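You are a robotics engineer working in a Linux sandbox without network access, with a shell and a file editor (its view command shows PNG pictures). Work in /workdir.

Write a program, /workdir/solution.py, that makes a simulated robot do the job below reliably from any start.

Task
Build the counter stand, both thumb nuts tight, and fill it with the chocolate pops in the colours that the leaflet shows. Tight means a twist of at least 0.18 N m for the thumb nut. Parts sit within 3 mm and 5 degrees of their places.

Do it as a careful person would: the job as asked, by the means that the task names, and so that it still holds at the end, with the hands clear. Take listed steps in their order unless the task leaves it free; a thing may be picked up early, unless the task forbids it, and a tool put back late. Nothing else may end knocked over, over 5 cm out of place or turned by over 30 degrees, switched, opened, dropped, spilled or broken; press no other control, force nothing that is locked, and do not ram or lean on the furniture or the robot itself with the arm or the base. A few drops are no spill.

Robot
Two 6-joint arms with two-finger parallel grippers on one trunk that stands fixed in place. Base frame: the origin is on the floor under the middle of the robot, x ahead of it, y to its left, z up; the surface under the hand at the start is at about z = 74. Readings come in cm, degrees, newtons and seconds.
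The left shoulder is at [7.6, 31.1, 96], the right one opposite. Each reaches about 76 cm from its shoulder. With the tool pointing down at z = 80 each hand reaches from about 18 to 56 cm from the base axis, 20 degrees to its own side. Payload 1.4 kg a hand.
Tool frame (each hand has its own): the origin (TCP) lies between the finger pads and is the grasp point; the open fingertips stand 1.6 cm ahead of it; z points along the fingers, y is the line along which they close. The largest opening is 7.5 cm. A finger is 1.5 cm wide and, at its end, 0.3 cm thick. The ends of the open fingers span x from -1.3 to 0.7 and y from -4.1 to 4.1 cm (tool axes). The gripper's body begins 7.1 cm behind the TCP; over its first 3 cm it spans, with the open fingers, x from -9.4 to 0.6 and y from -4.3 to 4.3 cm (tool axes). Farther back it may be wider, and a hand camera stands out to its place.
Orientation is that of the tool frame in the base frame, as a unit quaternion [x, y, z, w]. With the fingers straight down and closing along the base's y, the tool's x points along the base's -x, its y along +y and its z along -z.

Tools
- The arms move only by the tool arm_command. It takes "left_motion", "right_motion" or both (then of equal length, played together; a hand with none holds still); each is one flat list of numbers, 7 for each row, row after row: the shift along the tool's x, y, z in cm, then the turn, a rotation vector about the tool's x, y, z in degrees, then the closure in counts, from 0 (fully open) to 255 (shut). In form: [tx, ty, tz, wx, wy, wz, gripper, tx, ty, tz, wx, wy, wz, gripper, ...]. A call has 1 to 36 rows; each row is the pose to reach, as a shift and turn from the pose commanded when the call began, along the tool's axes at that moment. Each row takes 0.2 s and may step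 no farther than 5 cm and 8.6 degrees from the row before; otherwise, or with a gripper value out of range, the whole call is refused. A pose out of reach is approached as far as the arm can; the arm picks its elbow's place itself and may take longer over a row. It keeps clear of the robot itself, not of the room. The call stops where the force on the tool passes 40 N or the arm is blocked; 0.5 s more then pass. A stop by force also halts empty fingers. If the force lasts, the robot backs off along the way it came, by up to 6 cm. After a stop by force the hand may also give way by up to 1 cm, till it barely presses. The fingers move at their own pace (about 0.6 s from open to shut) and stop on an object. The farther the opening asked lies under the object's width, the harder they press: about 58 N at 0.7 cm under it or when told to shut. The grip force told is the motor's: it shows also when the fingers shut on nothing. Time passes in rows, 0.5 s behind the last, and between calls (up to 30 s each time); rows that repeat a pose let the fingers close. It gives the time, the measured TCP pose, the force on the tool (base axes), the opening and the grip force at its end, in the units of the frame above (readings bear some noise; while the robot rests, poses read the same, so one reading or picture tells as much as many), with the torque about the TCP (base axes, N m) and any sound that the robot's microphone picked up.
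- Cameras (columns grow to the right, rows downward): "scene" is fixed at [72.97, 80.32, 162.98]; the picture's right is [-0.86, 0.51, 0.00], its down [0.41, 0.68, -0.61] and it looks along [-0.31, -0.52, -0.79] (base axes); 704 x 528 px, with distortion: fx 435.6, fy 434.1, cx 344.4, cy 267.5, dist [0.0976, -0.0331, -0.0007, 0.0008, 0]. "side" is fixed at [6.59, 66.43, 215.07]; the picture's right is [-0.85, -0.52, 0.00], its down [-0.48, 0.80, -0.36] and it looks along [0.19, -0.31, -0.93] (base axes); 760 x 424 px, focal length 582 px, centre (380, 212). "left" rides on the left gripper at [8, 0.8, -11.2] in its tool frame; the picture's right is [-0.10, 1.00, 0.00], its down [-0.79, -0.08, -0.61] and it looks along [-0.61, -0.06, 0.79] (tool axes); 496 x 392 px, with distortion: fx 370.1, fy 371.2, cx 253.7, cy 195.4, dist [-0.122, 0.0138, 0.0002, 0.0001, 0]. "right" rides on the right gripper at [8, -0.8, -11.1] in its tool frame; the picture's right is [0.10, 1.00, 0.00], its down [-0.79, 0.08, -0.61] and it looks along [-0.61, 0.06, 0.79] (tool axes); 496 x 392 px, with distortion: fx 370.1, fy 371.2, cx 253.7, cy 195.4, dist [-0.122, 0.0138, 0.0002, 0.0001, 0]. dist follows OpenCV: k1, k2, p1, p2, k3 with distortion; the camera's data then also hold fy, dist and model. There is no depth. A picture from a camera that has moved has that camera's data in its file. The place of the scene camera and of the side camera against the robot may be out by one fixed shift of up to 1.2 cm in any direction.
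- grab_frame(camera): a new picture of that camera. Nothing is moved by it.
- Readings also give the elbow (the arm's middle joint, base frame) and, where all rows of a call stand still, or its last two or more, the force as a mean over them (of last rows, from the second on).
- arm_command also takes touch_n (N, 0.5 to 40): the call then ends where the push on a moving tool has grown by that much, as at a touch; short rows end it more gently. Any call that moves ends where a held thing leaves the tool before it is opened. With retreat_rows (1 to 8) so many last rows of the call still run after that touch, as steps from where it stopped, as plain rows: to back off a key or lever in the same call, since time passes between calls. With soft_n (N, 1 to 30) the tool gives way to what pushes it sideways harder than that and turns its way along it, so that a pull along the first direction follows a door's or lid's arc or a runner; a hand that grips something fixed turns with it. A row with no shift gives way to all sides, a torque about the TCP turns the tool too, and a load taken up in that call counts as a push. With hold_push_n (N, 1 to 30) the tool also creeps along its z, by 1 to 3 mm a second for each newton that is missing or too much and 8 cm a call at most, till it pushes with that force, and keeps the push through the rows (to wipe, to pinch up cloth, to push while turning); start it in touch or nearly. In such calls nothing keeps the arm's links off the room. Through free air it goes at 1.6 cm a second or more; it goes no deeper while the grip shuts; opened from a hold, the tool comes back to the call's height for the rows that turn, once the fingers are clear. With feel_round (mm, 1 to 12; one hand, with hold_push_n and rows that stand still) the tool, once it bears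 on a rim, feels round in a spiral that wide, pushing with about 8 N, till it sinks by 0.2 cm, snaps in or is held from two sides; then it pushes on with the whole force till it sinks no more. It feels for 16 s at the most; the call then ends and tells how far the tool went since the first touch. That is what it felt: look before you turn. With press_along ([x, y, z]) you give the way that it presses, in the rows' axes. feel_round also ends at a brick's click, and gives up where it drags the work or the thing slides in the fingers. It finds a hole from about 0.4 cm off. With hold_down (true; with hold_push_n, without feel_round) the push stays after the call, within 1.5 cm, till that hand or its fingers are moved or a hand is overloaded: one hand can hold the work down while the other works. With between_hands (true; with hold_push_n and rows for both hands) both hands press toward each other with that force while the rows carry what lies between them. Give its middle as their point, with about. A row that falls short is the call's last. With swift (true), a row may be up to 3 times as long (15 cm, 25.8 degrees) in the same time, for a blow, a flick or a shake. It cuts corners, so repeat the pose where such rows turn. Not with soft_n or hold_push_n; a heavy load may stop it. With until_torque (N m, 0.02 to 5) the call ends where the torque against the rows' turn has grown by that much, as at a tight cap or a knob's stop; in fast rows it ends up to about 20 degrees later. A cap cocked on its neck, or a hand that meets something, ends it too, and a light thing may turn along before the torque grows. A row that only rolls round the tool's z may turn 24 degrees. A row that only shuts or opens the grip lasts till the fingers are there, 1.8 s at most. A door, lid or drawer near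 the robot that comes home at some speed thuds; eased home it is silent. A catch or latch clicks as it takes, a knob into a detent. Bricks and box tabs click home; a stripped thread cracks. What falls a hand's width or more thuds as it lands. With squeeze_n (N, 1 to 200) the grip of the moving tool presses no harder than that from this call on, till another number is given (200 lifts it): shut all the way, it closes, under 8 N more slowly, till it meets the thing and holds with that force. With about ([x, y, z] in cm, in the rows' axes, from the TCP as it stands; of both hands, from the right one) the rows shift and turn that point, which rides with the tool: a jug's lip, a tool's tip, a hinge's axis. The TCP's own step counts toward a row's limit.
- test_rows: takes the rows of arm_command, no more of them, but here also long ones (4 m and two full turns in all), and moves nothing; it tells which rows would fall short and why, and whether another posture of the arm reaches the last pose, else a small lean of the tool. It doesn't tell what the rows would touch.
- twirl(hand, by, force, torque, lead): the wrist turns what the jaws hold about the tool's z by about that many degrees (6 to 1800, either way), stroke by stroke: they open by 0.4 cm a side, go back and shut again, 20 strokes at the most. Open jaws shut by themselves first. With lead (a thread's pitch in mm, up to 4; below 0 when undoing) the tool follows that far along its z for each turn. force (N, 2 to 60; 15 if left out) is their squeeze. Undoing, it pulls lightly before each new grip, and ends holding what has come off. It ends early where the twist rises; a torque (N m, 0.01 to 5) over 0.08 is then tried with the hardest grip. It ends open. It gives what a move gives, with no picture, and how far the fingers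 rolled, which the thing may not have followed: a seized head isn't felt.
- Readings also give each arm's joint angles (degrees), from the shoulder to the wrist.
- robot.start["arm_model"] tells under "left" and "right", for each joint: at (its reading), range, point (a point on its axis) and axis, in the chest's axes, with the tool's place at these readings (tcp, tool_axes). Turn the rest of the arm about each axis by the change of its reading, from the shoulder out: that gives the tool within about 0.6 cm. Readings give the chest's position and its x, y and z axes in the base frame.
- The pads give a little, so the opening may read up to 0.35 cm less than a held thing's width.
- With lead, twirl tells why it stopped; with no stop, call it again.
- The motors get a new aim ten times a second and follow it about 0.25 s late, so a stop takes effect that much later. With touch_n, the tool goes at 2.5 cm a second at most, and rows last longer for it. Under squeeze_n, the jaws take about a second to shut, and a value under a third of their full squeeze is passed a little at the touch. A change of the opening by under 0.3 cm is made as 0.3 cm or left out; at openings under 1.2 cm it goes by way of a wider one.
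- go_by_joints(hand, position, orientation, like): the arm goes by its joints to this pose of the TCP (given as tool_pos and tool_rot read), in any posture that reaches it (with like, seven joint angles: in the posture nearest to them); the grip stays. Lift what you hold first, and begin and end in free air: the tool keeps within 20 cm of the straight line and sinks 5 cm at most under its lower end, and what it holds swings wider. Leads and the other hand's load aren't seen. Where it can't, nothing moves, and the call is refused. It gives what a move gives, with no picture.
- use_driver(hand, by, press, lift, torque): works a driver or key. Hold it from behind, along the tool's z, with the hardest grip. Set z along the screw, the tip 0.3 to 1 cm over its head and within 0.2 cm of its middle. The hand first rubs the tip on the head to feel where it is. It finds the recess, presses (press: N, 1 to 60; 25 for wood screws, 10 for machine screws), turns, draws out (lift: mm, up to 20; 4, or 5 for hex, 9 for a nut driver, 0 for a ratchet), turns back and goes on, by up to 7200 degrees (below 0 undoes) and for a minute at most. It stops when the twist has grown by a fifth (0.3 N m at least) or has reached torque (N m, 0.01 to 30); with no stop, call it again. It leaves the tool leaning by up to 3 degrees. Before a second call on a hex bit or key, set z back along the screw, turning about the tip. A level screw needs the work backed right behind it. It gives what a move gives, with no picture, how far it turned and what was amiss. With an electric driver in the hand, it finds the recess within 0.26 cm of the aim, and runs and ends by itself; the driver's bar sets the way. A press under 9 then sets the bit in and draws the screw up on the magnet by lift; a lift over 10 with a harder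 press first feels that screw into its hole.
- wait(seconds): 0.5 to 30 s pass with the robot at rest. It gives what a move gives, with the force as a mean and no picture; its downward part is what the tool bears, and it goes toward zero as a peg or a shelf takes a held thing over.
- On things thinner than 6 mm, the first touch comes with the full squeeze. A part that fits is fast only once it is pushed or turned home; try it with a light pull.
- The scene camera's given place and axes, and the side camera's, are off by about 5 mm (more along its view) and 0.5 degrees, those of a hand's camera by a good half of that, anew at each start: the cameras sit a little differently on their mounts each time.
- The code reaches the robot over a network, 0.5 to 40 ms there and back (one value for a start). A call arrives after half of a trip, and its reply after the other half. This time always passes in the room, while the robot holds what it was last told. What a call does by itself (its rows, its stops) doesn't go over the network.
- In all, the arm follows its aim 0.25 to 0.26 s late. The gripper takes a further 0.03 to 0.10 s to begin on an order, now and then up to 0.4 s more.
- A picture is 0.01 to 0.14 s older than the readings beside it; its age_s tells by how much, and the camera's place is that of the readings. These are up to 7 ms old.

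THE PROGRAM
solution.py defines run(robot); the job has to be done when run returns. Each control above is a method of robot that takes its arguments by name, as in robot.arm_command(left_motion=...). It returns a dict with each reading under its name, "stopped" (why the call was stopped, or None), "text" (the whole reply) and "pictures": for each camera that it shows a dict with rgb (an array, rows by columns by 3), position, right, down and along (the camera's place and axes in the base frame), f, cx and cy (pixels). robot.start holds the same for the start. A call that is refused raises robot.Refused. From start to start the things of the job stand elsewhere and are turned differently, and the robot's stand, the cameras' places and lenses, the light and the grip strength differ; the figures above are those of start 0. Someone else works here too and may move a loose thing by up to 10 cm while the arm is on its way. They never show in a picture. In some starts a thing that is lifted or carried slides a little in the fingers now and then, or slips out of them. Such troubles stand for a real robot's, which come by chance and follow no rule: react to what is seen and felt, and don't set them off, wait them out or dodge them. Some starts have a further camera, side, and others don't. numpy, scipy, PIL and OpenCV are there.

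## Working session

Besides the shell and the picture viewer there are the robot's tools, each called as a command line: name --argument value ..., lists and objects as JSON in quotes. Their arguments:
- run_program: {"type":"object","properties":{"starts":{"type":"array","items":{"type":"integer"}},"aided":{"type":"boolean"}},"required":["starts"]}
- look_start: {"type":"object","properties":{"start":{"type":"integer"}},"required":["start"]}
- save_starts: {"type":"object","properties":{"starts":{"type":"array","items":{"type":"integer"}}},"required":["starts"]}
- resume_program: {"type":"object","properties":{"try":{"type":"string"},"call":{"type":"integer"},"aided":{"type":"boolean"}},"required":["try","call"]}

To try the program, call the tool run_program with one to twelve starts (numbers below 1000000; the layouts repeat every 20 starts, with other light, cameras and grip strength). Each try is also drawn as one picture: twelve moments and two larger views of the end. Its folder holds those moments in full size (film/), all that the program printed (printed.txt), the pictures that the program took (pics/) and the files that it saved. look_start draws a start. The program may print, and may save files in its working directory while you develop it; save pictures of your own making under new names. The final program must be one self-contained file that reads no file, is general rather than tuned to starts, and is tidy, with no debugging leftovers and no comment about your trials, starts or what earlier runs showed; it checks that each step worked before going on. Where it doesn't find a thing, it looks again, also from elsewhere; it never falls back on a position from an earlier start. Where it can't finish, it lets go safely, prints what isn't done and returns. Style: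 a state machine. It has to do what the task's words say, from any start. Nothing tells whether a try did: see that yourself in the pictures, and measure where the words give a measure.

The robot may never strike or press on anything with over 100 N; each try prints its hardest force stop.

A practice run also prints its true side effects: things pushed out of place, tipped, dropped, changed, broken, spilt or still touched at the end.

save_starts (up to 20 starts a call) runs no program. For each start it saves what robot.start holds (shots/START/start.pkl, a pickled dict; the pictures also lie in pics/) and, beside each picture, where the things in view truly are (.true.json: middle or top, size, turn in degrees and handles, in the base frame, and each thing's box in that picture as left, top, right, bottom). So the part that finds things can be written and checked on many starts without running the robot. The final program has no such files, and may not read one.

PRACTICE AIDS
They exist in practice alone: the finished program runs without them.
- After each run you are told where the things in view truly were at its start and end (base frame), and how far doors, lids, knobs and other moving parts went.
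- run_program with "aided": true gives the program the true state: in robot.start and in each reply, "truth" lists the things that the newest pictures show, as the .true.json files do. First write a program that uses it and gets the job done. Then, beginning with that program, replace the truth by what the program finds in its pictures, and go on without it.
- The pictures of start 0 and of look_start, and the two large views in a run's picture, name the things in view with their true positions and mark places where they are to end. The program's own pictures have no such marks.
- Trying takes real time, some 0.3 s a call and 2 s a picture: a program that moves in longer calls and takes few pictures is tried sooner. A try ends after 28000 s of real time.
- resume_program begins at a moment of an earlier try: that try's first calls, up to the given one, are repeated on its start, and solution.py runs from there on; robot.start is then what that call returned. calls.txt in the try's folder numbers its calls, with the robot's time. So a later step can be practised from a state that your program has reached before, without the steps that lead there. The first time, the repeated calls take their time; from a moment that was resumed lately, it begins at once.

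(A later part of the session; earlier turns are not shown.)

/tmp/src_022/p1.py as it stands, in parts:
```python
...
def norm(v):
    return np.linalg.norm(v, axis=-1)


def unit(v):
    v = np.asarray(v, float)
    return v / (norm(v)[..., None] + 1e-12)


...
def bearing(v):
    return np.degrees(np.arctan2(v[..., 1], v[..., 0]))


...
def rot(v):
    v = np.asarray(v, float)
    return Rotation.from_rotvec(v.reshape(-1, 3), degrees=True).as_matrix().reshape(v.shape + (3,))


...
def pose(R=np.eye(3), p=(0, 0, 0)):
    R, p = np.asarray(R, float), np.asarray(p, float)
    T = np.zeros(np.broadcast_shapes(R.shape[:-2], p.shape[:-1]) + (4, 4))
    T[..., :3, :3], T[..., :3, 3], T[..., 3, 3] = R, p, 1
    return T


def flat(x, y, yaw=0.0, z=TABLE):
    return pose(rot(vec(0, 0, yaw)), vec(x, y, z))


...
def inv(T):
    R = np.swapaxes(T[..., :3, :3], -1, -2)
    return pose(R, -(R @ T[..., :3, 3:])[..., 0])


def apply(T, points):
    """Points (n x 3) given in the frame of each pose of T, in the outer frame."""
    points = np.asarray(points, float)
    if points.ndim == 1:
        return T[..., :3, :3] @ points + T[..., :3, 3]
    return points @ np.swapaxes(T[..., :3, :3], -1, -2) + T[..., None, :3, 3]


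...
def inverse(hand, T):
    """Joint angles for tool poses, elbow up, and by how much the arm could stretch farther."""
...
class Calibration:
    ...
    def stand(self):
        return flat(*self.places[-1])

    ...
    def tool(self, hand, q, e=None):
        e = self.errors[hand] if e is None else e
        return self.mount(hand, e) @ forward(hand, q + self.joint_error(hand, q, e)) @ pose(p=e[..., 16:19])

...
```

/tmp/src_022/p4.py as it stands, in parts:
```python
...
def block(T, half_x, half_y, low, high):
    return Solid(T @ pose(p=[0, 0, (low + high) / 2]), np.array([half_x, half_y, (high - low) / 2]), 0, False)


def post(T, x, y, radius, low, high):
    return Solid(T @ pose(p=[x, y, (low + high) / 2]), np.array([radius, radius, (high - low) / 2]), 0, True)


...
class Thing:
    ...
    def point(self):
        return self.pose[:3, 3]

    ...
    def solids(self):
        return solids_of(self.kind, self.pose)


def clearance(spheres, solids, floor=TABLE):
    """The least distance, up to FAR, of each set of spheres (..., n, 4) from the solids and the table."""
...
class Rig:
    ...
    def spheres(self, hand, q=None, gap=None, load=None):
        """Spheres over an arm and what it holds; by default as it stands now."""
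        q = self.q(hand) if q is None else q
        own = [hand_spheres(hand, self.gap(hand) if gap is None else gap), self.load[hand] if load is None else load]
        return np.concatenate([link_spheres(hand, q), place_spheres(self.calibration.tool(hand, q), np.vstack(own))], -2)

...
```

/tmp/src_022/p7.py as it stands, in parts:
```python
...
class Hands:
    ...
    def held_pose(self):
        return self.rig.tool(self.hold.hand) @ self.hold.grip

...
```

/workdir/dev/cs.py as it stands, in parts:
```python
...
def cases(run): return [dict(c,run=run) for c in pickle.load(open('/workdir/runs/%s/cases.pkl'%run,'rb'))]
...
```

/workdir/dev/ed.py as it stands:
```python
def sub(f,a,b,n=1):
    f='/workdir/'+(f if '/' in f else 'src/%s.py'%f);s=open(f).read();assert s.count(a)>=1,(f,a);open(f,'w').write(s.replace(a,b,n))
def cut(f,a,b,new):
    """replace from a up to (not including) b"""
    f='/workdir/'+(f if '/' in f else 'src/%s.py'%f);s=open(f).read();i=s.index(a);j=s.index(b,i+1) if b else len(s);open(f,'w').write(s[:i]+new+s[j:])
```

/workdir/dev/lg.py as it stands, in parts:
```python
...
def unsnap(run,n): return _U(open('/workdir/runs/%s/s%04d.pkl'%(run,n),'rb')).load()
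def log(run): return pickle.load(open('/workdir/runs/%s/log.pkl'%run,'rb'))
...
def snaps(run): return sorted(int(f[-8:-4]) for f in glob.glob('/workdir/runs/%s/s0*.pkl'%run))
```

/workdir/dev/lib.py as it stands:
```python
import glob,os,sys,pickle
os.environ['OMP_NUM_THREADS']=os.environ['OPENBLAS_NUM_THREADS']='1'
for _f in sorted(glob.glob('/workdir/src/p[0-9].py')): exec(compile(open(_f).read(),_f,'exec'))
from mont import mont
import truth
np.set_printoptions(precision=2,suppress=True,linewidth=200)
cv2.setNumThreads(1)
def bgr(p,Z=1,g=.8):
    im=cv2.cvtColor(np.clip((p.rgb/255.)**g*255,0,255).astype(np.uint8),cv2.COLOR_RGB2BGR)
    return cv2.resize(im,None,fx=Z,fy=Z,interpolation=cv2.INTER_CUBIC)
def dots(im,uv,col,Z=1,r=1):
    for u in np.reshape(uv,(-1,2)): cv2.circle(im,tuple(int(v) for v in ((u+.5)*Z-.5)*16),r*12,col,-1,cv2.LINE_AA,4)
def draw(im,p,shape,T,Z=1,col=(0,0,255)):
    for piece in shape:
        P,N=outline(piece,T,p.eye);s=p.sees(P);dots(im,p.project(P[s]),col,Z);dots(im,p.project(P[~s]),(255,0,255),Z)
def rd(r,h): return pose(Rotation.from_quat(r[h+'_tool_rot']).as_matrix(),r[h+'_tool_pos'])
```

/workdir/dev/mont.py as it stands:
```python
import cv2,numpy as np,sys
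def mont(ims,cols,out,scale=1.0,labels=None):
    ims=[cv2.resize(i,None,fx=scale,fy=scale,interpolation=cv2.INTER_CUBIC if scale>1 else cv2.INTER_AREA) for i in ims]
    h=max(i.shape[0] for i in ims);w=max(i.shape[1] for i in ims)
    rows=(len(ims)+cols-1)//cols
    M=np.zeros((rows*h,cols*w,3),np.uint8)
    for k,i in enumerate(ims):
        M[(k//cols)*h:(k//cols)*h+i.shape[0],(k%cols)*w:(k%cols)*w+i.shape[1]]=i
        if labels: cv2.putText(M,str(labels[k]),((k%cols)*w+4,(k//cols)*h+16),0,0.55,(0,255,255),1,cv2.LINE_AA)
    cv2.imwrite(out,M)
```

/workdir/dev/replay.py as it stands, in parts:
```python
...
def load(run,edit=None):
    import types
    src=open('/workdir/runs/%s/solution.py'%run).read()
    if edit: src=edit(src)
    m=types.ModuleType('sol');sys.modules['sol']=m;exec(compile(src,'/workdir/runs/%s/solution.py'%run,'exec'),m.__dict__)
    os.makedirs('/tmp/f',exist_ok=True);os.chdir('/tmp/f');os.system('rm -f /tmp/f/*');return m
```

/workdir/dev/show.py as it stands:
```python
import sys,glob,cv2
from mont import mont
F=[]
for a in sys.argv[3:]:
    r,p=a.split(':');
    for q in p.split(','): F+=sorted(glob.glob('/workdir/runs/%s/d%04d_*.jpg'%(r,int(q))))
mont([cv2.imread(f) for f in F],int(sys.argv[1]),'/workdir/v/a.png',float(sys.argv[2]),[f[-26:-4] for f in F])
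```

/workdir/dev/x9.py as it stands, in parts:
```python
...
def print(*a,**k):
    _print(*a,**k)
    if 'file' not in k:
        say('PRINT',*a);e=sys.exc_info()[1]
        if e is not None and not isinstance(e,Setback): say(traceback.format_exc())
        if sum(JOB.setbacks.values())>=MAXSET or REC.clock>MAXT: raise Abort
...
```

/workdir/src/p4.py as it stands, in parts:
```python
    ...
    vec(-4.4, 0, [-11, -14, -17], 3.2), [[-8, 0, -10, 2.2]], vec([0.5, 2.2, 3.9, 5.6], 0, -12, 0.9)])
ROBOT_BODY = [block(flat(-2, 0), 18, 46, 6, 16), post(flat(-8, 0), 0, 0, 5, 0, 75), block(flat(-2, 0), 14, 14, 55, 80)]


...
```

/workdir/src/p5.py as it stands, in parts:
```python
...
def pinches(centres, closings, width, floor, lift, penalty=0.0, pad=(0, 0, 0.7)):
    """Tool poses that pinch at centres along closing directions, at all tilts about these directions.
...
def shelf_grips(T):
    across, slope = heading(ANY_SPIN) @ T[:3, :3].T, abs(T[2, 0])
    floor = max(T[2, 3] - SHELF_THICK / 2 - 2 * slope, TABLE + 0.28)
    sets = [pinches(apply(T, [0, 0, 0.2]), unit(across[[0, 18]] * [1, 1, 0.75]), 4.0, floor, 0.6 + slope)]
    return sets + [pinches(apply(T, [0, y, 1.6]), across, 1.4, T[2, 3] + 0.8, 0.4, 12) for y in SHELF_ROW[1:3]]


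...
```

```bash
cd /workdir/dev; cat > tmp.py <<'E'
from ed import *
sub('p5','''    sets = [pinches(apply(T, [0, 0, 0.2]), unit(across[[0, 18]] * [1, 1, 0.75]), 4.0, floor, 0.6 + slope)]
''','''    edges = unit(across[[0, 18]] * [1, 1, 0.75])
    sets = [pinches(apply(T, [0, y, 0.2]), edges, 4.0, floor, 0.6 + slope, y * y) for y in (0, -1.5, 1.5, -3, 3)]
''')
sub('p4','''ROBOT_BODY = [block(flat(-2, 0), 18, 46, 6, 16), post(flat(-8, 0), 0, 0, 5, 0, 75), block(flat(-2, 0), 14, 14, 55, 80)]
''','''
# The slab under the shoulders, with the distance that the arms keep from it; the mast; the head.
ROBOT_BODY = [block(flat(-2, 0), 17, 42.6, 6, 12)._replace(radius=1.9), post(flat(-8, 0), 0, 0, 5, 0, 75),
              block(flat(-2, 0), 14, 14, 55, 80)]
''')
E
python tmp.py; cd ../runs/022_start157; awk -F'[[ ]' '$2>=1180 && $2<=1215' dbg.txt | grep -v ' cam ' | cut -c1-260; cd ../022_start158; awk -F'[[ ]' '$2>=148 && $2<=165' dbg.txt | grep -v ' cam ' | cut -c1-260
```

```text
[1180 1855s]   slide left aim-now [ 0.5  -0.74 -0.22  0.05  0.08  0.38] at [45.51 20.45 87.1 ] F [0. 1. 0.]
[1183 1856s]  refit white [ 2.29 -0.73  0.   -0.21 -0.32  0.1 ] 0.78
[1183 1856s] SEEN white [-0.2  -0.33  0.1 ] tilt 2.4 0.78 True TRUE (array([-4.28,  5.15,  6.7 ]), 3, 33.0)
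[1183 1856s] STATE pick ('milk', -4.2, 10.8)
[1183 1856s] PLAN milk [75.56 35.   75.59] left 20.57  w 3.00 tilt 55 46
[1184 1858s]   gap left (np.float64(4.3),) 4.27 0.00
[1188 1869s]  refit milk [-0.29  0.31  2.64  0.61  0.46 -0.5 ] 0.70
[1189 1875s] STOP stopped in row 25 (left hand): the arm was blocked; the commanded pose is now the measured one
[1190 1877s]   slide left aim-now [ 0.03 -2.92  0.02  1.14  0.01  2.35] at [74.12 35.14 73.5 ] F [-2.  0.  0.]
[1191 1879s]   slide left aim-now [-0.17  3.21 -0.04 -1.05  0.01 -3.  ] at [76.   35.14 78.14] F [-2. -0.  3.]
[1192 1880s]   slide left aim-now [-0.45  1.36 -0.22 -0.38 -0.02 -0.61] at [75.87 35.17 77.14] F [-2. -0.  3.]
[1193 1881s] STOP stopped in row 1 (left hand): the force on the tool passed its limit at 40 N (the readings are from after the stop); the commanded pose is now the measured one
[1193 1881s]   gap left (0, 5) 2.90 7.30
[1194 1883s]   slide left aim-now [-0.08  2.82  0.07 -0.72  0.03 -2.59] at [76.39 35.15 82.4 ] F [-0. -0. -0.]
[1196 1884s]  refit milk [ 0.2  -0.74 -6.14  0.13  0.47  1.13] 0.54
[1196 1884s]  MEAS [28.45 26.11  7.51] 82.8 TRUE (array([26.22, 25.53,  7.8 ]), 83, -27.0)
[1196 1884s] STATE put ('milk', -4.2, 10.8)
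[1197 1890s] STOP stopped in row 16 (left hand): the held thing left the tool; the commanded pose is now the measured one
[1197 1890s] PRINT put: the left arm was stopped: stopped in row 16 (left hand): the held thing left the tool; the commanded pose is now the measured one
[1197 1890s] STATE recover ('milk', -4.2, 10.8)
[1198 1890s]   gap left (0.8,) 0.79 0.00
[1199 1892s]   slide left aim-now [-0.52  0.82 -0.16 -0.57  0.04 -0.23] at [50.36 29.11 95.86] F [ 0. -0. -0.]
[1200 1895s]   slide right aim-now [ 0.53 -0.12 -0.24  0.2  -0.22  0.37] at [43.27 -2.62 91.2 ] F [-0.  1. -0.]
[1201 1896s]   gap left (0.4, 3) 0.40 0.10
[1202 1897s]   gap right (0.4, 3) 0.52 0.00
[1205 1901s] STATE survey ('milk', -4.2, 10.8)
[150 221s]  refit pillar [ 0.34  0.35  0.37 -0.07  0.02  0.38] 0.68
[152 224s]   slide right aim-now [ 0.11  0.12 -0.33 -0.03 -0.04  0.02] at [ 34.77 -31.53  78.54] F [-1. -0.  1.]
[153 226s]   gap right (0, 25) 2.25 22.40
[154 228s]   slide right aim-now [ 0.15 -0.37  0.1   0.11  0.07  0.44] at [ 34.67 -31.61  81.01] F [-0.  0. -0.]
[156 229s]  refit pillar [-0.69 -0.24  0.01  0.1  -0.36 -0.42] 0.64
[156 229s]  MEAS [ -9.71 -48.43   4.99] 0.7 TRUE (array([ -9.84, -47.84,   5.1 ]), 0, 141.0)
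[156 229s] STATE put ('pillar', 4.2, -12.5)
[157 230s]   gap left (0.4,) 0.74 29.10
[159 239s] STOP stopped in row 9 (left hand): the held thing left the tool; the commanded pose is now the measured one
[159 239s] PRINT put: the left arm was stopped: stopped in row 9 (left hand): the held thing left the tool; the commanded pose is now the measured one
[159 239s] STATE recover ('pillar', 4.2, -12.5)
[160 241s]   slide left aim-now [-0.41 -0.33 -0.09 -0.03 -0.01  0.37] at [43.67 18.3  93.19] F [ 1. -0. -0.]
[161 244s]   slide right aim-now [-0.01  0.    0.    0.04  0.13 -0.59] at [48.07  3.09 95.46] F [-1. -0. -2.]
[162 244s]   gap left (0.4, 3) 0.45 0.00
```

```bash
cd /workdir/dev; cat > tmp.py <<'E'
from lg import *
import re
G=[]
for run in glob.glob('/workdir/runs/02[12]_start*/dbg.txt'):
    for l in open(run):
        m=re.search(r'gap (\w+) \(0\.4(, 3)?,?\) ([\d.]+) ([\d.]+)',l)
        if m: G.append((bool(m.group(2)),float(m.group(3)),float(m.group(4))));
        if m and (float(m.group(3))>.6 or float(m.group(4))>3): print(run[-20:-8],l.strip())
G=np.array(G)
for s in (0,1): print(s,(G[:,0]==s).sum(),np.percentile(G[G[:,0]==s,1:],[0,5,50,95,99],axis=0).T)
run='022_start157';L=log(run);j=unsnap(run,1196);rig=j.rig
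for n in range(1188,1198):
    r=L[n][2]
    if 'left_tool_pos' in r:
        q,s=inverse('left',rd(r,'left'));print(n,L[n][0],r['left_tool_pos'],q,'stretch %.2f'%s,r['left_wrist_force'],r['left_finger_gap'])
rig.reply=L[1195][2]
rows=np.array(L[1197][1]['left_motion']).reshape(-1,7);A=rd(L[1195][2],'left')
P=A@pose(rot(rows[:,3:6]),rows[:,:3]);q=inverse('left',P)[0];S=j.scene.solids()
print(len(rows),rig.load['left'].round(1))
for k in range(len(P)):
    sp=rig.spheres('left',q[k]);c=np.array([clearance(s[None],S) for s in sp]);print(k+1,rig.calibration.tool('left',q[k])[:3,3],q[k].round(0),c.argmin(),len(c),c.min().round(2))
print(L[1197][2]['text'][:700])
E
python tmp.py
```

```text
022_start158 [157 230s]   gap left (0.4,) 0.74 29.10
0 179 [[0.32 0.36 0.43 0.53 0.55]
 [0.   0.   0.1  0.2  0.2 ]]
1 87 [[0.31 0.34 0.42 0.51 0.52]
 [0.   0.   0.1  0.17 0.2 ]]
1189 arm_command [77.06, 35.2, 79.22] [  2.06  89.66 -75.42  20.22  16.4  -29.06] stretch 0.00 [-0.5, -0.4, 1.2] 4.27
1190 arm_command [74.02, 35.14, 72.39] [  2.13  91.03 -68.26  20.36  16.25 -28.89] stretch 0.12 [-1.5, 0.4, 0.5] 4.27
1191 arm_command [76.01, 35.16, 76.94] [  2.06  90.07 -73.37  21.13  16.35 -28.96] stretch 0.02 [-1.7, -0.5, 2.6] 4.27
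1192 arm_command [75.88, 35.19, 75.95] [  1.98  90.83 -72.82  20.05  16.77 -28.83] stretch 0.02 [-1.9, -0.1, 3.4] 4.27
1193 arm_command [75.67, 35.21, 75.64] [  1.83  91.82 -74.48  21.35  17.51 -28.69] stretch 0.01 [0.5, 0.0, 0.0] 2.9
1194 arm_command [76.43, 35.19, 81.17] [  1.8   83.58 -68.32  20.59  17.48 -28.68] stretch 0.12 [-0.3, -0.4, -0.1] 2.9
1195 wait [76.43, 35.2, 81.11] [  1.81  84.09 -69.3   21.16  17.45 -28.69] stretch 0.09 [-1.1, 0.0, 0.4] 2.9
1197 arm_command [50.57, 27.13, 91.92] [ 10.79  35.54  -9.89  53.89 -28.7  -55.39] stretch 8.41 [-2.5, -1.1, -1.1] 0.0
25 [[-0.1 -0.   1.1  1.5]
 [-1.1  0.9  2.6  0.4]
 [-1.5  1.3  3.4  0.4]
 [-2.   1.8  4.2  0.4]
 [-2.5  2.2  5.   0.4]
 [-3.   2.7  5.7  0.4]
 [-3.5  3.1  6.5  0.4]]
1 [76.15 35.05 82.47] [  2.  83. -68.  22.  16. -29.] 0 100 3.0
2 [75.62 34.83 82.75] [  2.  81. -65.  23.  14. -30.] 0 100 3.0
3 [74.72 34.47 83.2 ] [  3.  78. -62.  25.  11. -32.] 0 100 3.0
4 [73.53 34.03 83.76] [  4.  74. -58.  27.   8. -34.] 0 100 3.0
5 [72.17 33.56 84.39] [  4.  70. -53.  30.   5. -36.] 0 100 3.0
6 [70.66 33.05 85.07] [  5.  67. -49.  32.   1. -38.] 0 100 3.0
7 [69.01 32.51 85.82] [  5.  63. -45.  34.  -2. -40.] 92 100 2.66
8 [67.27 31.95 86.62] [  6.  60. -41.  37.  -5. -42.] 92 100 2.49
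9 [65.45 31.37 87.46] [  7.  56. -37.  39.  -9. -44.] 0 100 3.0
10 [63.57 30.76 88.35] [  7.  53. -33.  41. -12. -46.] 0 100 3.0
11 [61.64 30.15 89.27] [  8.  50. -29.  43. -15. -48.] 0 100 3.0
12 [59.67 29.52 90.22] [  8.  46. -25.  45. -18. -49.] 0 100 3.0
13 [57.69 28.88 91.2 ] [  9.  43. -22.  47. -21. -51.] 0 100 3.0
14 [55.7  28.24 92.2 ] [  9.  40. -18.  49. -24. -53.] 0 100 3.0
15 [53.71 27.59 93.21] [ 10.  37. -14.  51. -27. -55.] 99 100 2.79
16 [51.73 26.94 94.24] [ 10.  34. -11.  53. -30. -56.] 99 100 2.59
17 [49.76 26.3  95.27] [ 11.  31.  -7.  55. -33. -58.] 0 100 3.0
18 [47.83 25.66 96.29] [ 11.  28.  -4.  57. -36. -60.] 0 100 3.0
19 [45.93 25.03 97.31] [ 12.  25.   0.  59. -38. -61.] 0 100 3.0
20 [45.37 24.83 96.39] [ 12.  24.   3.  57. -40. -62.] 0 100 3.0
21 [45.52 24.86 94.32] [ 12.  26.   6.  53. -40. -62.] 0 100 3.0
22 [45.52 24.87 92.28] [ 12.  28.   8.  49. -40. -62.] 0 100 3.0
23 [45.42 24.84 90.47] [ 12.  29.  11.  45. -40. -62.] 0 100 3.0
24 [45.3  24.82 89.28] [ 12.  30.  12.  42. -40. -62.] 99 100 2.89
25 [45.22 24.8  88.69] [ 12.  30.  13.  41. -40. -62.] 99 100 2.3
clock: 1889.6
left_tool_pos: [50.57, 27.13, 91.92]
left_tool_rot: [-0.508, 0.821, -0.262, -0.012]
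left_wrist_force: [-2.5, -1.1, -1.1]
left_moment: [-0.02, -0.03, 0.03]
left_finger_gap: 0.0
left_gripper_force: 0.1
left_joint angles: [-10.8, 35.6, 0.0, 80.0, 54.0, 61.3, 55.4]
left_elbow: [23.08, 33.2, 117.5]
right_tool_pos: [41.64, 1.3, 89.68]
right_tool_rot: [-0.092, 0.862, 0.497, -0.039]
right_wrist_force: [1.0, 0.0, 0.4]
right_moment: [0.01, -0.01, -0.03]
right_finger_gap: 0.52
right_gripper_force: 0.1
right_joint angles: [22.9, 44.4, 0.0, 82.2, 33.3, 32.3, 21.9]
right_elbow: [24.79, -21.99, 114.9]
left joints allow a turn about the tool's z of: [180.0, -60.0]
chest position: [-0.0, -0.01,
```

```bash
cd /workdir/dev; cat > tmp.py <<'E'
from lg import *
run='022_start157';L=log(run);j=unsnap(run,1196);rig=j.rig
print(j.scene.stand[:3,3],bearing(j.scene.stand[:3,0]))
for n in list(range(1183,1206)):
    r=L[n][2]
    T=[(t['name'][:10],t['centre'],t['yaw'],t['tilt']) for t in r.get('truth') or [] if t['name']=='stand base' or 'milk' in t['name'] or 'leaflet' in t['name']]
    if n in(1183,1187,1188,1189,1190,1193,1195,1196,1197,1199,1205): print(n,L[n][0],T)
rig.reply=L[1195][2];print(j.hands.held_pose())
print([(t.kind,t.point.round(1).tolist()) for t in j.scene.built]);print(j.scene.leaflet)
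E
python tmp.py; python show.py 2 0.8 022_start157:1188,1196
```

```text
[49.27 13.26 74.  ] -2.6208659269140684
1183 grab_frame [('stand base', [48.6, 13.5, 78.7], -92.0, 0), ('milk choco', [44.4, 8.5, 80.6], -1.0, 5), ('milk choco', [76.4, 37.8, 74.9], -22.0, 80), ('milk choco', [53.2, 16.3, 86.6], 155.0, 6)]
1187 wait [('stand base', [48.6, 13.5, 78.7], -92.0, 0), ('milk choco', [44.4, 8.5, 80.6], -1.0, 5), ('milk choco', [76.4, 37.8, 74.9], -22.0, 80), ('milk choco', [53.2, 16.3, 86.6], 155.0, 6)]
1188 grab_frame [('stand base', [48.6, 13.5, 78.7], -92.0, 0), ('milk choco', [44.4, 8.5, 80.6], -1.0, 5), ('milk choco', [76.4, 37.8, 74.9], -22.0, 80), ('milk choco', [53.2, 16.3, 86.6], 155.0, 6)]
1189 arm_command [('stand base', [48.6, 13.5, 78.7], -92.0, 0), ('milk choco', [44.4, 8.5, 80.6], -1.0, 5), ('milk choco', [76.4, 37.8, 74.9], -22.0, 80), ('milk choco', [53.2, 16.3, 86.6], 155.0, 6)]
1190 arm_command [('stand base', [48.6, 13.5, 78.7], -92.0, 0), ('milk choco', [44.4, 8.5, 80.6], -1.0, 5), ('milk choco', [76.4, 37.8, 74.9], -22.0, 80), ('milk choco', [53.2, 16.3, 86.6], 155.0, 6)]
1193 arm_command [('stand base', [48.6, 13.5, 78.7], -92.0, 0), ('milk choco', [44.4, 8.5, 80.6], -1.0, 5), ('milk choco', [76.4, 38.1, 75.4], -26.0, 80), ('milk choco', [53.2, 16.3, 86.6], 155.0, 6)]
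1195 wait [('stand base', [48.6, 13.5, 78.7], -92.0, 0), ('milk choco', [44.4, 8.5, 80.6], -1.0, 5), ('milk choco', [75.7, 38.1, 81.8], -27.0, 83), ('milk choco', [53.2, 16.3, 86.6], 155.0, 6)]
1196 grab_frame [('stand base', [48.6, 13.5, 78.7], -92.0, 0), ('milk choco', [44.4, 8.5, 80.6], -1.0, 5), ('milk choco', [75.7, 38.1, 81.8], -27.0, 83), ('milk choco', [53.2, 16.3, 86.6], 155.0, 6)]
1197 arm_command [('stand base', [44.3, 11.7, 78.7], -77.0, 0), ('milk choco', [41.6, 5.8, 80.6], 16.0, 6), ('milk choco', [50.1, 36.3, 74.9], -110.0, 80), ('milk choco', [47.8, 15.6, 86.6], 171.0, 6)]
1199 arm_command [('stand base', [44.3, 11.7, 78.7], -77.0, 0), ('milk choco', [41.6, 5.8, 80.6], 16.0, 6), ('milk choco', [50.1, 36.3, 74.9], -110.0, 80), ('milk choco', [47.8, 15.6, 86.6], 171.0, 6)]
1205 grab_frame [('stand base', [44.3, 11.7, 78.7], -77.0, 0), ('milk choco', [41.6, 5.8, 80.6], 16.0, 6), ('milk choco', [50.1, 36.3, 74.9], -110.0, 80), ('milk choco', [47.8, 15.6, 86.6], 171.0, 6)]
[[ 0.31 -0.79 -0.53 77.31]
 [-0.06  0.55 -0.84 35.58]
 [ 0.95  0.29  0.13 81.88]
 [ 0.    0.    0.    1.  ]]
[('pillar', [54.0, 25.6, 78.7]), ('pillar', [52.9, 0.6, 78.7]), ('shelf', [53.5, 13.1, 81.7]), ('nut', [54.0, 25.6, 82.9]), ('nut', [52.9, 0.6, 83.0]), ('ruby', [53.1, 5.0, 89.6]), ('white', [53.3, 10.4, 89.6]), ('milk', [53.6, 15.8, 89.6]), ('ruby', [53.8, 21.2, 89.6]), ('white', [44.6, 2.7, 83.6]), ('milk', [44.8, 8.1, 83.6]), ('ruby', [45.1, 13.5, 83.6]), ('white', [45.3, 18.9, 83.6])]
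[[ 1.    0.1  -0.   70.72]
 [-0.1   1.    0.    8.88]
 [ 0.   -0.    1.   74.22]
 [ 0.    0.    0.    1.  ]]
```

View /workdir/v/a.png

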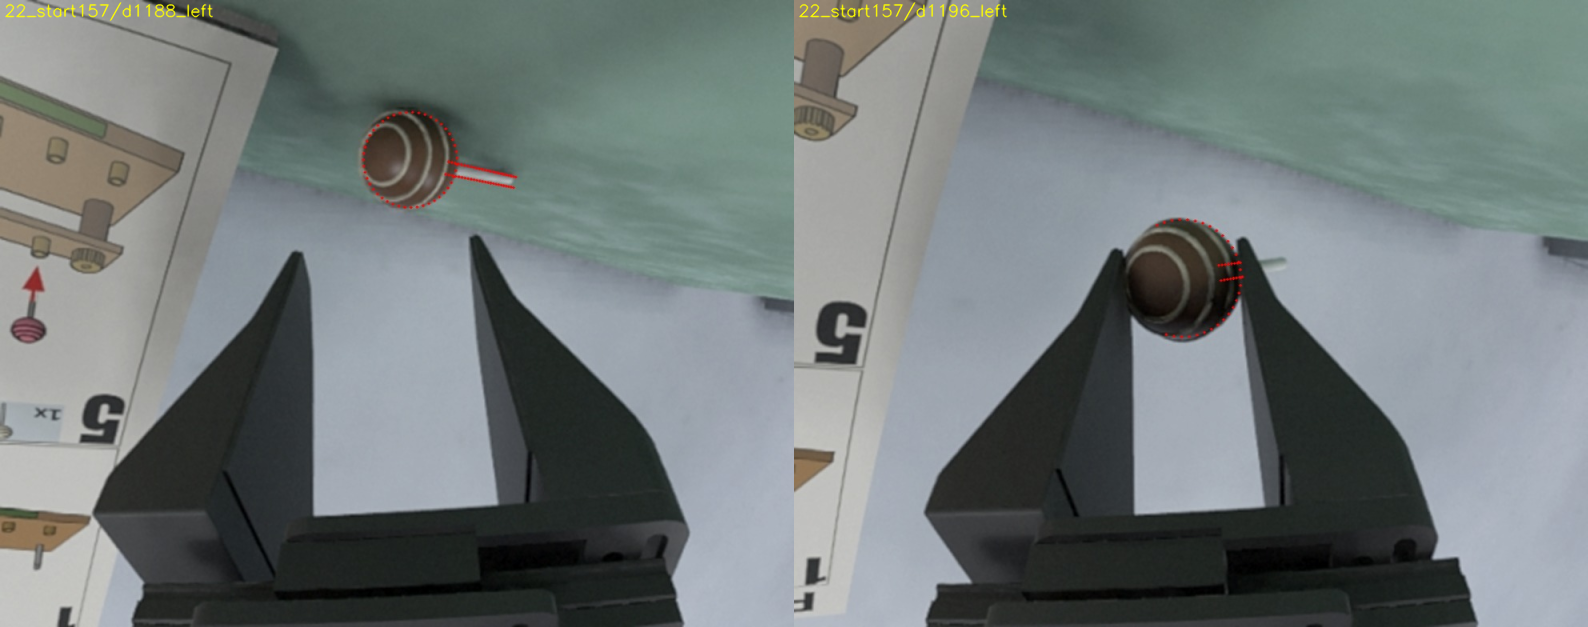

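```bash
cd /workdir/dev; cat > tmp.py <<'E'
from lg import *
import re
for run,n in (('022_start151',113),('022_start151',461),('022_start151',881),('022_start151',1135),('022_start148',1328)):
    L=log(run);j=unsnap(run,[s for s in snaps(run) if s<n][-1]);rig=j.rig
    m=n-1
    while 'left_tool_pos' not in L[m][2]: m-=1
    rig.reply=L[m][2];hold=j.hands.hold
    rows=np.array(L[n][1]['left_motion']).reshape(-1,7);A=rd(L[m][2],'left')
    P=A@pose(rot(rows[:,3:6]),rows[:,:3]);q=inverse('left',P)[0];S=j.scene.solids()
    k=int(re.search(r'row (\d+)',L[n][2]['stopped']).group(1))
    print(run,n,hold and (hold.kind,hold.width,hold.gap,hold.grip[:3,3]),'row',k,'of',len(rows),'clear',clearance(rig.spheres('left',q),S)[max(0,k-6):k].round(1),'z',P[k-1,2,3].round(1),'F',L[m][2]['left_gripper_force'])
E
python tmp.py; cd ../runs/022_start148;  awk -F'[[ ]' '$2>=622 && $2<=633 || $2>=1255 && $2<=1275' dbg.txt | grep -v ' cam ' | cut -c1-200
```

```text
022_start151 113 ('pillar', np.float64(2.4), 2.3, array([ 0.11, -0.01,  1.51])) row 21 of 22 clear [3.  3.  3.  3.  2.1 1.9] z 90.0 F 20.3
022_start151 461 ('nut', np.float64(2.8), 2.69, array([0.48, 0.  , 1.53])) row 7 of 28 clear [1.4 2.  2.7 3.  3.  3. ] z 82.9 F 35.6
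022_start151 881 ('ruby', np.float64(3.0), 2.89, array([0.21, 0.03, 0.31])) row 7 of 36 clear [2.2 3.  3.  3.  3.  3. ] z 89.8 F 4.3
022_start151 1135 None row 21 of 36 clear [3. 3. 3. 3. 3. 3.] z 109.9 F 6.2
022_start148 1328 ('milk', np.float64(3.0), 2.91, array([-0.33, -0.02,  0.61])) row 6 of 26 clear [2.  1.6 2.3 3.  3.  3. ] z 86.2 F 6.4
[624 1025s]  refit nut [-0.1   0.54 -0.75 -0.2  -0.19  0.07] 0.71
[626 1029s]   slide left aim-now [ 0.07 -0.17 -0.13  0.05 -0.04  0.38] at [67.26 52.4  75.54] F [ 4.  1. -0.]
[627 1030s]   slide left aim-now [ 0.14 -0.26 -0.05  0.07  0.09  0.29] at [67.22 52.28 75.51] F [ 1.  1. -1.]
[628 1031s]   slide left aim-now [ 0.17 -0.32  0.09  0.06  0.18  0.06] at [67.22 52.15 75.73] F [ 4.  2. -2.]
[629 1032s]   gap left (0, 40) 2.70 38.30
[630 1035s] STOP stopped in row 5 (left hand): the held thing left the tool; the commanded pose is now the measured one
[630 1035s]   slide left aim-now [0. 0. 0. 0. 0. 0.] at [67.08 52.06 78.68] F [1. 0. 1.]
[632 1036s] PRINT pick: the nut left the hand
[632 1036s] STATE recover ('nut', 4.2, -12.5)
[633 1037s]   gap left (0.8,) 0.81 0.10
[1255 1992s]   slide right aim-now [ 0.36 -0.22 -0.2  -0.23  0.15  0.38] at [42.28 16.13 84.69] F [ 1.  1. -1.]
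[1258 1993s]  refit ruby [-1.03  6.1   0.    0.66  0.1   0.07] 0.67
[1258 1993s] SEEN ruby [0.64 0.19 0.07] tilt 6.2 0.67 True TRUE (array([-3.86,  0.16,  6.6 ]), 6, 102.0)
[1258 1993s] STATE pick ('milk', -4.2, 10.8)
[1258 1993s] PLAN milk [54.28 61.44 75.52] left 46.70 relay w 3.00 tilt 35 34
[1259 1997s]   gap left (np.float64(4.3),) 4.26 0.10
[1262 2001s]  refit milk [-0.57  1.35 -2.01 -0.14  0.08  0.03] 0.42
[1264 2004s]   slide left aim-now [ 0.02  0.22 -0.28 -0.05  0.01  0.2 ] at [53.79 61.59 75.92] F [ 3.  2. -1.]
[1265 2006s]   gap left (0, 5) 2.94 9.80
[1266 2008s]   slide left aim-now [ 0.39 -0.5   0.04  0.16  0.2   0.95] at [53.6 61.3 77.9] F [ 0.  0. -0.]
[1268 2009s]  refit milk [-0.08 -2.36  2.27 -0.1   0.06  0.09] 0.48
[1268 2009s]  MEAS [-4.12 43.06  3.21] 80.8 TRUE (array([-3.82, 42.99,  3.  ]), 81, 119.0)
[1268 2009s] STATE set_down ('milk', -4.2, 10.8)
[1268 2009s] PRINT set_down: the milk cannot be set down from this grip
[1268 2009s] STATE recover ('milk', -4.2, 10.8)
[1269 2011s]   slide left aim-now [ 0.2  -0.26 -0.04  0.15  0.19  0.96] at [53.45 61.11 80.94] F [ 1.  0. -1.]
[1270 2012s]   slide right aim-now [ 0.11 -0.09 -0.07 -0.24  0.07  0.34] at [38.89 15.21 85.95] F [ 1.  1. -0.]
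[1271 2016s]   gap right (0.4, 3) 0.48 0.00
[1275 2026s] STATE put_aside ('milk', -4.2, 10.8)
[1275 2026s] STATE set_down ('milk', -4.2, 10.8)
```

```bash
cd /workdir/runs; s(){ echo "--- $1"; awk -F'[[ ]' -v a=$2 -v b=$3 '$2>=a && $2<=b' $1/dbg.txt | grep -v ' cam ' | cut -c1-190; }; s 022_start145 678 690; s 022_start145 1214 1226; s 022_start158 393 404; s 022_start157 490 500; s 022_start153 960 966
```

```text
--- 022_start145
[678 1159s]   gap left (np.float64(1.74),) 1.72 0.10
[682 1169s]  refit white [ 1.56  0.07 -2.49 -0.04  0.48  0.73] 0.41
[684 1172s]   slide left aim-now [ 0.16  0.01  0.04 -0.05  0.12 -0.04] at [27.72 10.09 76.69] F [ 1. -0.  0.]
[685 1173s]   slide left aim-now [ 0.03  0.09  0.02 -0.04  0.08 -0.02] at [27.73 10.1  76.68] F [ 0.  0. -1.]
[686 1174s]   slide left aim-now [-0.1  -0.1   0.02 -0.01 -0.04 -0.02] at [27.7  10.22 76.67] F [-1.  0.  0.]
[687 1175s]   gap left (0, 30) 0.00 6.10
[687 1175s] PRINT pick: the fingers did not close on the white
[687 1175s] STATE recover ('white', 4.2, -2.7)
[688 1176s]   gap left (0.8,) 0.80 0.10
[689 1178s]   slide left aim-now [-0.47 -0.35 -0.23  0.26 -0.16  0.29] at [27.39 10.83 80.3 ] F [-1.  1.  0.]
[690 1179s]   gap left (0.4, 3) 0.40 0.10
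--- 022_start145
[1214 1984s]   slide left aim-now [-0.53  0.3  -0.11 -0.03 -0.14  0.07] at [41.54 31.97 85.9 ] F [ 0.  1. -0.]
[1217 1985s]  refit milk [-5.08 -0.02  0.    0.11  0.27  0.03] 0.73
[1217 1985s] SEEN milk [0.11 0.27 0.03] tilt 5.1 0.73 True TRUE (array([-4.1, -5.2,  6.7]), 3, 172.0)
[1217 1985s] STATE pick ('white', -4.2, -10.8)
[1217 1985s] PLAN white [28.44  6.46 75.48] right 44.95 relay w 3.00 tilt 17 20
[1218 1993s]   gap right (np.float64(4.3),) 4.28 0.10
[1221 1998s]  refit white [-0.   -0.    0.    0.18 -0.05  0.02] 0.00
[1221 1998s] NOROUTE right [ 62.73  27.26  23.3   26.23   1.98 -96.51] [  77.64   33.92   -8.33   67.42  -27.04 -106.17] [-6.84  0.79]
[1225 2010s]  refit white [ 1.99 -0.04 -5.09  0.72  0.2   0.22] 0.00
[1225 2010s] PRINT pick: the white is not where it was
[1225 2010s] STATE recover ('white', -4.2, -10.8)
[1226 2012s]   slide right aim-now [ 0.38 -0.14 -0.12 -0.04  0.02  0.31] at [24.1   9.71 95.46] F [ 0. -1. -1.]
--- 022_start158
[394 640s]  refit nut [0. 0. 0. 0. 0. 0.] 0.00
[397 648s]  refit nut [ 0.61 -0.21  1.45  0.15 -1.89 -0.13] 0.74
[400 660s]   slide right aim-now [-2.14  0.6  -0.45 -0.28 -0.94 -2.09] at [49.22 -4.88 78.05] F [-4. -3. 15.]
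[401 661s]   slide right aim-now [-2.16  1.18  0.2  -0.72 -0.72 -1.16] at [49.73 -4.82 77.75] F [-4. -2. 18.]
[402 662s]   slide right aim-now [-1.12  1.81  0.18 -0.88 -0.45 -0.49] at [50.06 -5.06 76.98] F [-2.  0. 20.]
[403 664s]   gap right (0, 40) 0.00 30.30
[403 664s] PRINT pick: the fingers did not close on the nut
[403 664s] STATE recover ('nut', 4.2, -12.5)
[404 666s]   slide left aim-now [ 0.03 -0.24 -0.01  0.08 -0.02  0.29] at [47.68 23.67 91.32] F [ 0.  0. -0.]
--- 022_start157
[490 781s]   slide left aim-now [-0.   -0.21 -0.11  0.03 -0.02  0.29] at [53.93 26.   87.61] F [ 1. -1.  1.]
[492 782s]  refit nut [ 0.49  0.14  0.02 -0.02  0.01 -0.06] 0.80
[492 782s]  NUT -0.09 (array([ 4.28, 12.48,  9.  ]), 0, -76.0)
[492 782s] STATE pick ('nut', 4.2, -12.5)
[492 782s] PLAN nut [37.75 31.97 74.81] left 34.26  w 2.80 tilt 35 35
[493 783s]   gap left (np.float64(4.1),) 3.91 0.00
[496 789s]  refit nut [0. 0. 0. 0. 0. 0.] 0.00
[499 793s]  refit nut [0. 0. 0. 0. 0. 0.] 0.00
[499 793s] PRINT pick: the nut is not where it was
[499 793s] STATE recover ('nut', 4.2, -12.5)
[500 795s]   slide left aim-now [-0.29 -0.3  -0.33  0.13 -0.01  0.19] at [35.13 35.5  93.72] F [ 1.  1. -1.]
--- 022_start153
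[960 1570s]   slide left aim-now [ 0.4  -0.42  0.06  0.16  0.26  0.45] at [34.64 53.73 78.62] F [ 1. -1.  0.]
[962 1571s]  refit milk [-1.22 -1.29 -2.23  0.06  0.    0.04] 0.54
[962 1571s]  MEAS [-5.84 21.76  3.63] 80.2 TRUE (array([-5.8, 21.8,  3.5]), 80, 74.0)
[962 1571s] STATE put ('milk', -4.2, 10.8)
[963 1572s]   gap right (0.4,) 0.36 0.00
[963 1572s] NOROUTE right [  73.6    65.57  -39.16   46.72  -37.13 -103.18] [-55. -25.  15.  65.   0.   0.] [0.39 3.  ]
[964 1577s] NOROUTE right [  73.6    65.53  -39.11   46.64  -37.11 -103.09] [-55. -25.  15.  65.   0.   0.] [0.38 3.  ]
[964 1577s] PRINT put: no free way for the left arm
[964 1577s] STATE recover ('milk', -4.2, 10.8)
[965 1579s]   slide right aim-now [ 0.4   0.13 -0.01  0.1   0.05  0.13] at [33.02 19.28 86.01] F [-0. -4. -2.]
[966 1580s]   gap right (0.4, 3) 0.36 0.00
```

```bash
cd /workdir/dev; python show.py 3 0.6 022_start145:683,1224,1225 022_start158:399,398,397 022_start157:496,499
```

```text
(no output)
```

View /workdir/v/a.png

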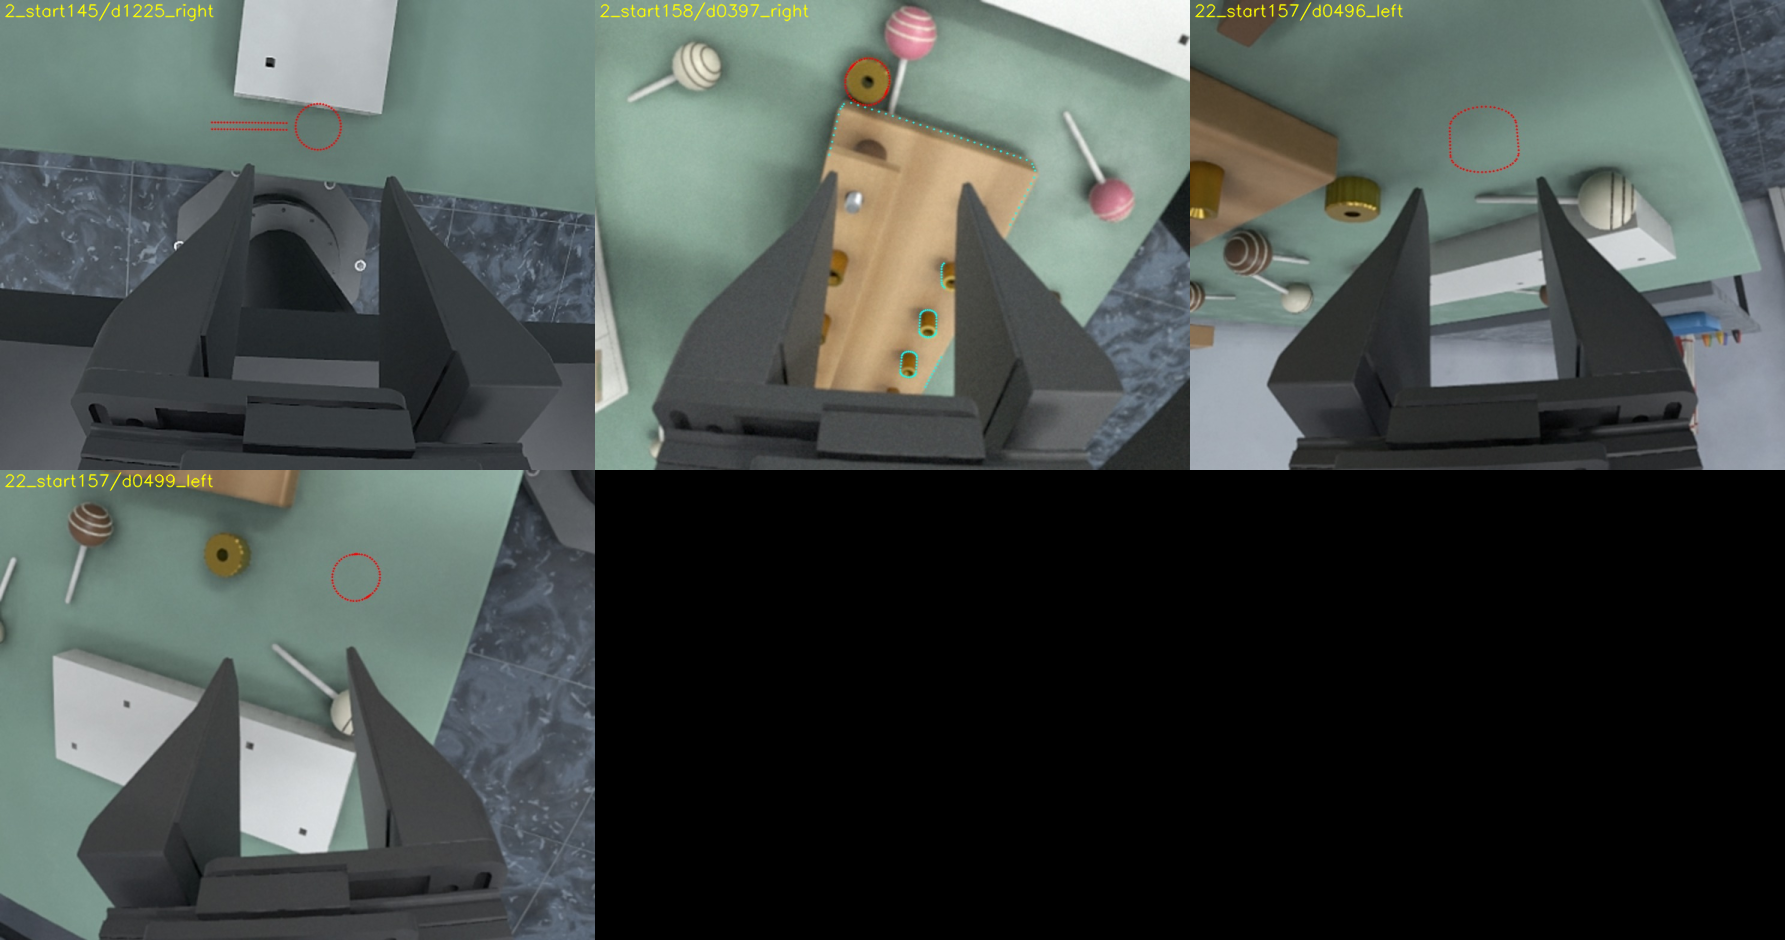

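```bash
cd /workdir/dev; cat > tmp.py <<'E'
from lg import *
def tr(run,name,ns,near):
    L=log(run)
    for n in ns:
        T=[(t['centre'],t['yaw'],t['tilt']) for t in L[n][2].get('truth') or [] if name in t['name'] and norm(np.array(t['centre'][:2])-near)<13]
        print(run,n,T)
tr('022_start145','white',(600,677,682,687,690,1217,1221,1225),(28,8))
tr('022_start158','nut',(300,390,394,397,400,403),(49,-5))
tr('022_start157','nut',(400,492,496,499),(37,32))
E
python tmp.py; grep "PLAN\|STATE pick" ../runs/022_start158/dbg.txt | awk -F'[[ ]' '$2>380 && $2<420';  grep "PLAN\|STATE pick" ../runs/022_start145/dbg.txt | awk -F'[[ ]' '$2>660 && $2<690'
```

```text
022_start145 600 [([26.6, 9.2, 74.9], 10.0, 80)]
022_start145 677 [([26.6, 9.2, 74.9], 10.0, 80)]
022_start145 682 [([26.6, 9.2, 74.9], 10.0, 80)]
022_start145 687 [([26.6, 9.2, 74.9], 10.0, 80)]
022_start145 690 [([26.6, 9.2, 74.9], 10.0, 80)]
022_start145 1217 []
022_start145 1221 []
022_start145 1225 []
022_start158 300 [([48.4, -5.9, 74.8], 107.0, 0)]
022_start158 390 [([48.4, -5.9, 74.8], 107.0, 0)]
022_start158 394 [([48.4, -5.9, 74.8], 107.0, 0)]
022_start158 397 [([48.4, -5.9, 74.8], 107.0, 0)]
022_start158 400 [([49.0, -5.9, 74.8], 104.0, 0)]
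022_start158 403 [([50.3, -5.5, 74.8], 98.0, 1)]
022_start157 400 [([37.0, 32.0, 74.8], 119.0, 0)]
022_start157 492 [([37.0, 32.0, 74.8], 119.0, 0)]
022_start157 496 [([45.7, 32.4, 74.8], 119.0, 0)]
022_start157 499 [([45.7, 32.4, 74.8], 119.0, 0)]
[390 626s] STATE pick ('nut', 4.2, -12.5)
[390 626s] PLAN nut [48.84 -4.   74.93] right 42.97 relay w 2.80 tilt 7 7
[677 1157s] STATE pick ('white', 4.2, -2.7)
[677 1157s] PLAN white [28.37  6.21 75.45] left 14.10  w 0.44 tilt 7 82
```

```bash
cd /workdir/dev; cat > tmp.py <<'E'
from lg import *
import re
R=[]
for run in sorted(glob.glob('/workdir/runs/022_start*')):
    run=os.path.basename(run);L=log(run);D=open('/workdir/runs/%s/dbg.txt'%run).read().splitlines()
    C=pickle.load(open('/workdir/runs/%s/cases.pkl'%run,'rb')) if 0 else None
    for i,l in enumerate(D):
        if ' PLAN ' in l and 'drag' not in l:
            hand='left' if ' left ' in l else 'right';n=None
            for m in D[i+1:i+40]:
                if ' refit ' in m: n=int(m[1:].split()[0]);cor=np.array(re.search(r'\[([^\[\]]*)\] [\d.]+$',m).group(1).split(),float)
                if ' gap ' in m and '(0, ' in m: end=int(m[1:].split()[0]);break
                if 'PRINT' in m: n=None;break
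            if n is None or L[n+1][0]!='arm_command' or hand+'_motion' not in L[n+1][1]: continue
            rows=np.array(L[n+1][1][hand+'_motion']).reshape(-1,7)
            if len(rows)==36: continue
            m=n
            while hand+'_tool_pos' not in L[m][2]: m-=1
            A=rd(L[m][2],hand)@pose(rot(rows[-1,3:6]),rows[-1,:3]);B=rd(L[n+1][2],hand)
            d=(inv(B)@A)[:3,3];R.append((d[2],norm(d),norm(cor[3:]),inverse(hand,A)[1],int(run[-3:]),n))
R=np.array(R);print(len(R));print(np.percentile(R[:,:4],[0,5,50,90,95,99,100],axis=0).T)
print(R[np.argsort(-R[:,1])[:8]]);print(R[np.argsort(-R[:,2])[:8]]);print(R[np.argsort(R[:,3])[:8]])
E
python tmp.py; grep STOCK ../runs/022_start150/dbg.txt | cut -c1-700 | head -2
```

```text
187
[[-0.32 -0.15  0.06  0.31  0.44  0.62  1.01]
 [ 0.03  0.08  0.24  0.44  0.54  0.91  4.89]
 [ 0.02  0.1   0.31  0.62  0.85  1.46  1.9 ]
 [ 0.    1.24  8.21 25.09 27.04 31.09 32.07]]
[[   1.01    4.89    0.91    0.    157.   1188.  ]
 [   0.77    1.43    0.32   25.71  153.    830.  ]
 [   0.56    0.82    0.41    3.58  150.    104.  ]
 [   0.51    0.77    0.62    0.    151.   1334.  ]
 [   0.59    0.69    0.16    4.32  158.    464.  ]
 [   0.43    0.65    0.32    6.77  148.   1319.  ]
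 [   0.54    0.64    0.19    4.21  148.   1294.  ]
 [   0.51    0.64    1.4    11.36  158.   1005.  ]]
[[   0.33    0.39    1.9     2.97  158.    397.  ]
 [  -0.02    0.35    1.81   12.81  145.    762.  ]
 [   0.51    0.64    1.4    11.36  158.   1005.  ]
 [   0.28    0.3     1.04    8.21  158.    732.  ]
 [  -0.19    0.3     1.02    6.27  153.     94.  ]
 [   0.05    0.31    0.94   17.82  151.    973.  ]
 [   0.12    0.31    0.93    0.    158.    680.  ]
 [   1.01    4.89    0.91    0.    157.   1188.  ]]
[[   1.01    4.89    0.91    0.    157.   1188.  ]
 [   0.12    0.31    0.93    0.    158.    680.  ]
 [   0.18    0.26    0.4     0.    151.    826.  ]
 [   0.51    0.77    0.62    0.    151.   1334.  ]
 [   0.18    0.22    0.17    0.58  148.   1149.  ]
 [  -0.32    0.34    0.17    0.78  151.    452.  ]
 [   0.05    0.08    0.18    1.07  158.   1198.  ]
 [   0.06    0.31    0.43    1.13  158.    818.  ]]
[100 169s] STOCK [('shelf', [38.0, 10.6, 75.7], 1.0), ('ruby', [61.9, 5.7, 75.6], 0.81), ('ruby', [34.4, -14.4, 75.5], 0.79), ('white', [34.5, -7.6, 75.6], 0.79), ('ruby', [32.5, -29.9, 75.6], 0.76), ('milk', [32.9, 34.6, 75.7], 0.7), ('nut', [58.3, -13.7, 74.9], 0.87), ('white', [53.7, 27.4, 75.6], 0.76), ('milk', [50.4, 54.3, 75.1], 0.64), ('nut', [37.4, 50.8, 74.7], 0.75), ('milk', [63.2, 22.2, 75.5], 0.67), ('pillar', [62.7, 34.2, 76.4], 0.7), ('milk', [40.3, -32.6, 75.5], 0.6), ('white', [69.4, 44.2, 75.4], 0.79)] 2366 ['ruby'] ppsnnrwmrmwrwm
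[221 330s] STOCK [('shelf', [37.8, 10.7, 75.7], 1.0), ('ruby', [34.3, -14.4, 75.5], 0.78), ('white', [53.6, 27.5, 75.4], 0.79), ('milk', [63.1, 22.3, 75.4], 0.66), ('nut', [37.4, 50.8, 74.9], 0.86), ('milk', [50.2, 54.1, 75.6], 0.65), ('white', [34.3, -7.7, 75.5], 0.77), ('ruby', [32.3, -29.9, 75.5], 0.73), ('white', [69.2, 44.3, 75.5], 0.77), ('milk', [32.7, 34.6, 75.7], 0.62), ('pillar', [40.4, -33.5, 76.5], 0.62), ('ruby', [50.7, 62.9, 75.7], 0.88), ('nut', [58.2, -13.6, 74.8], 0.89)] 2380 [] ppsnnrwmrmwrwm
```

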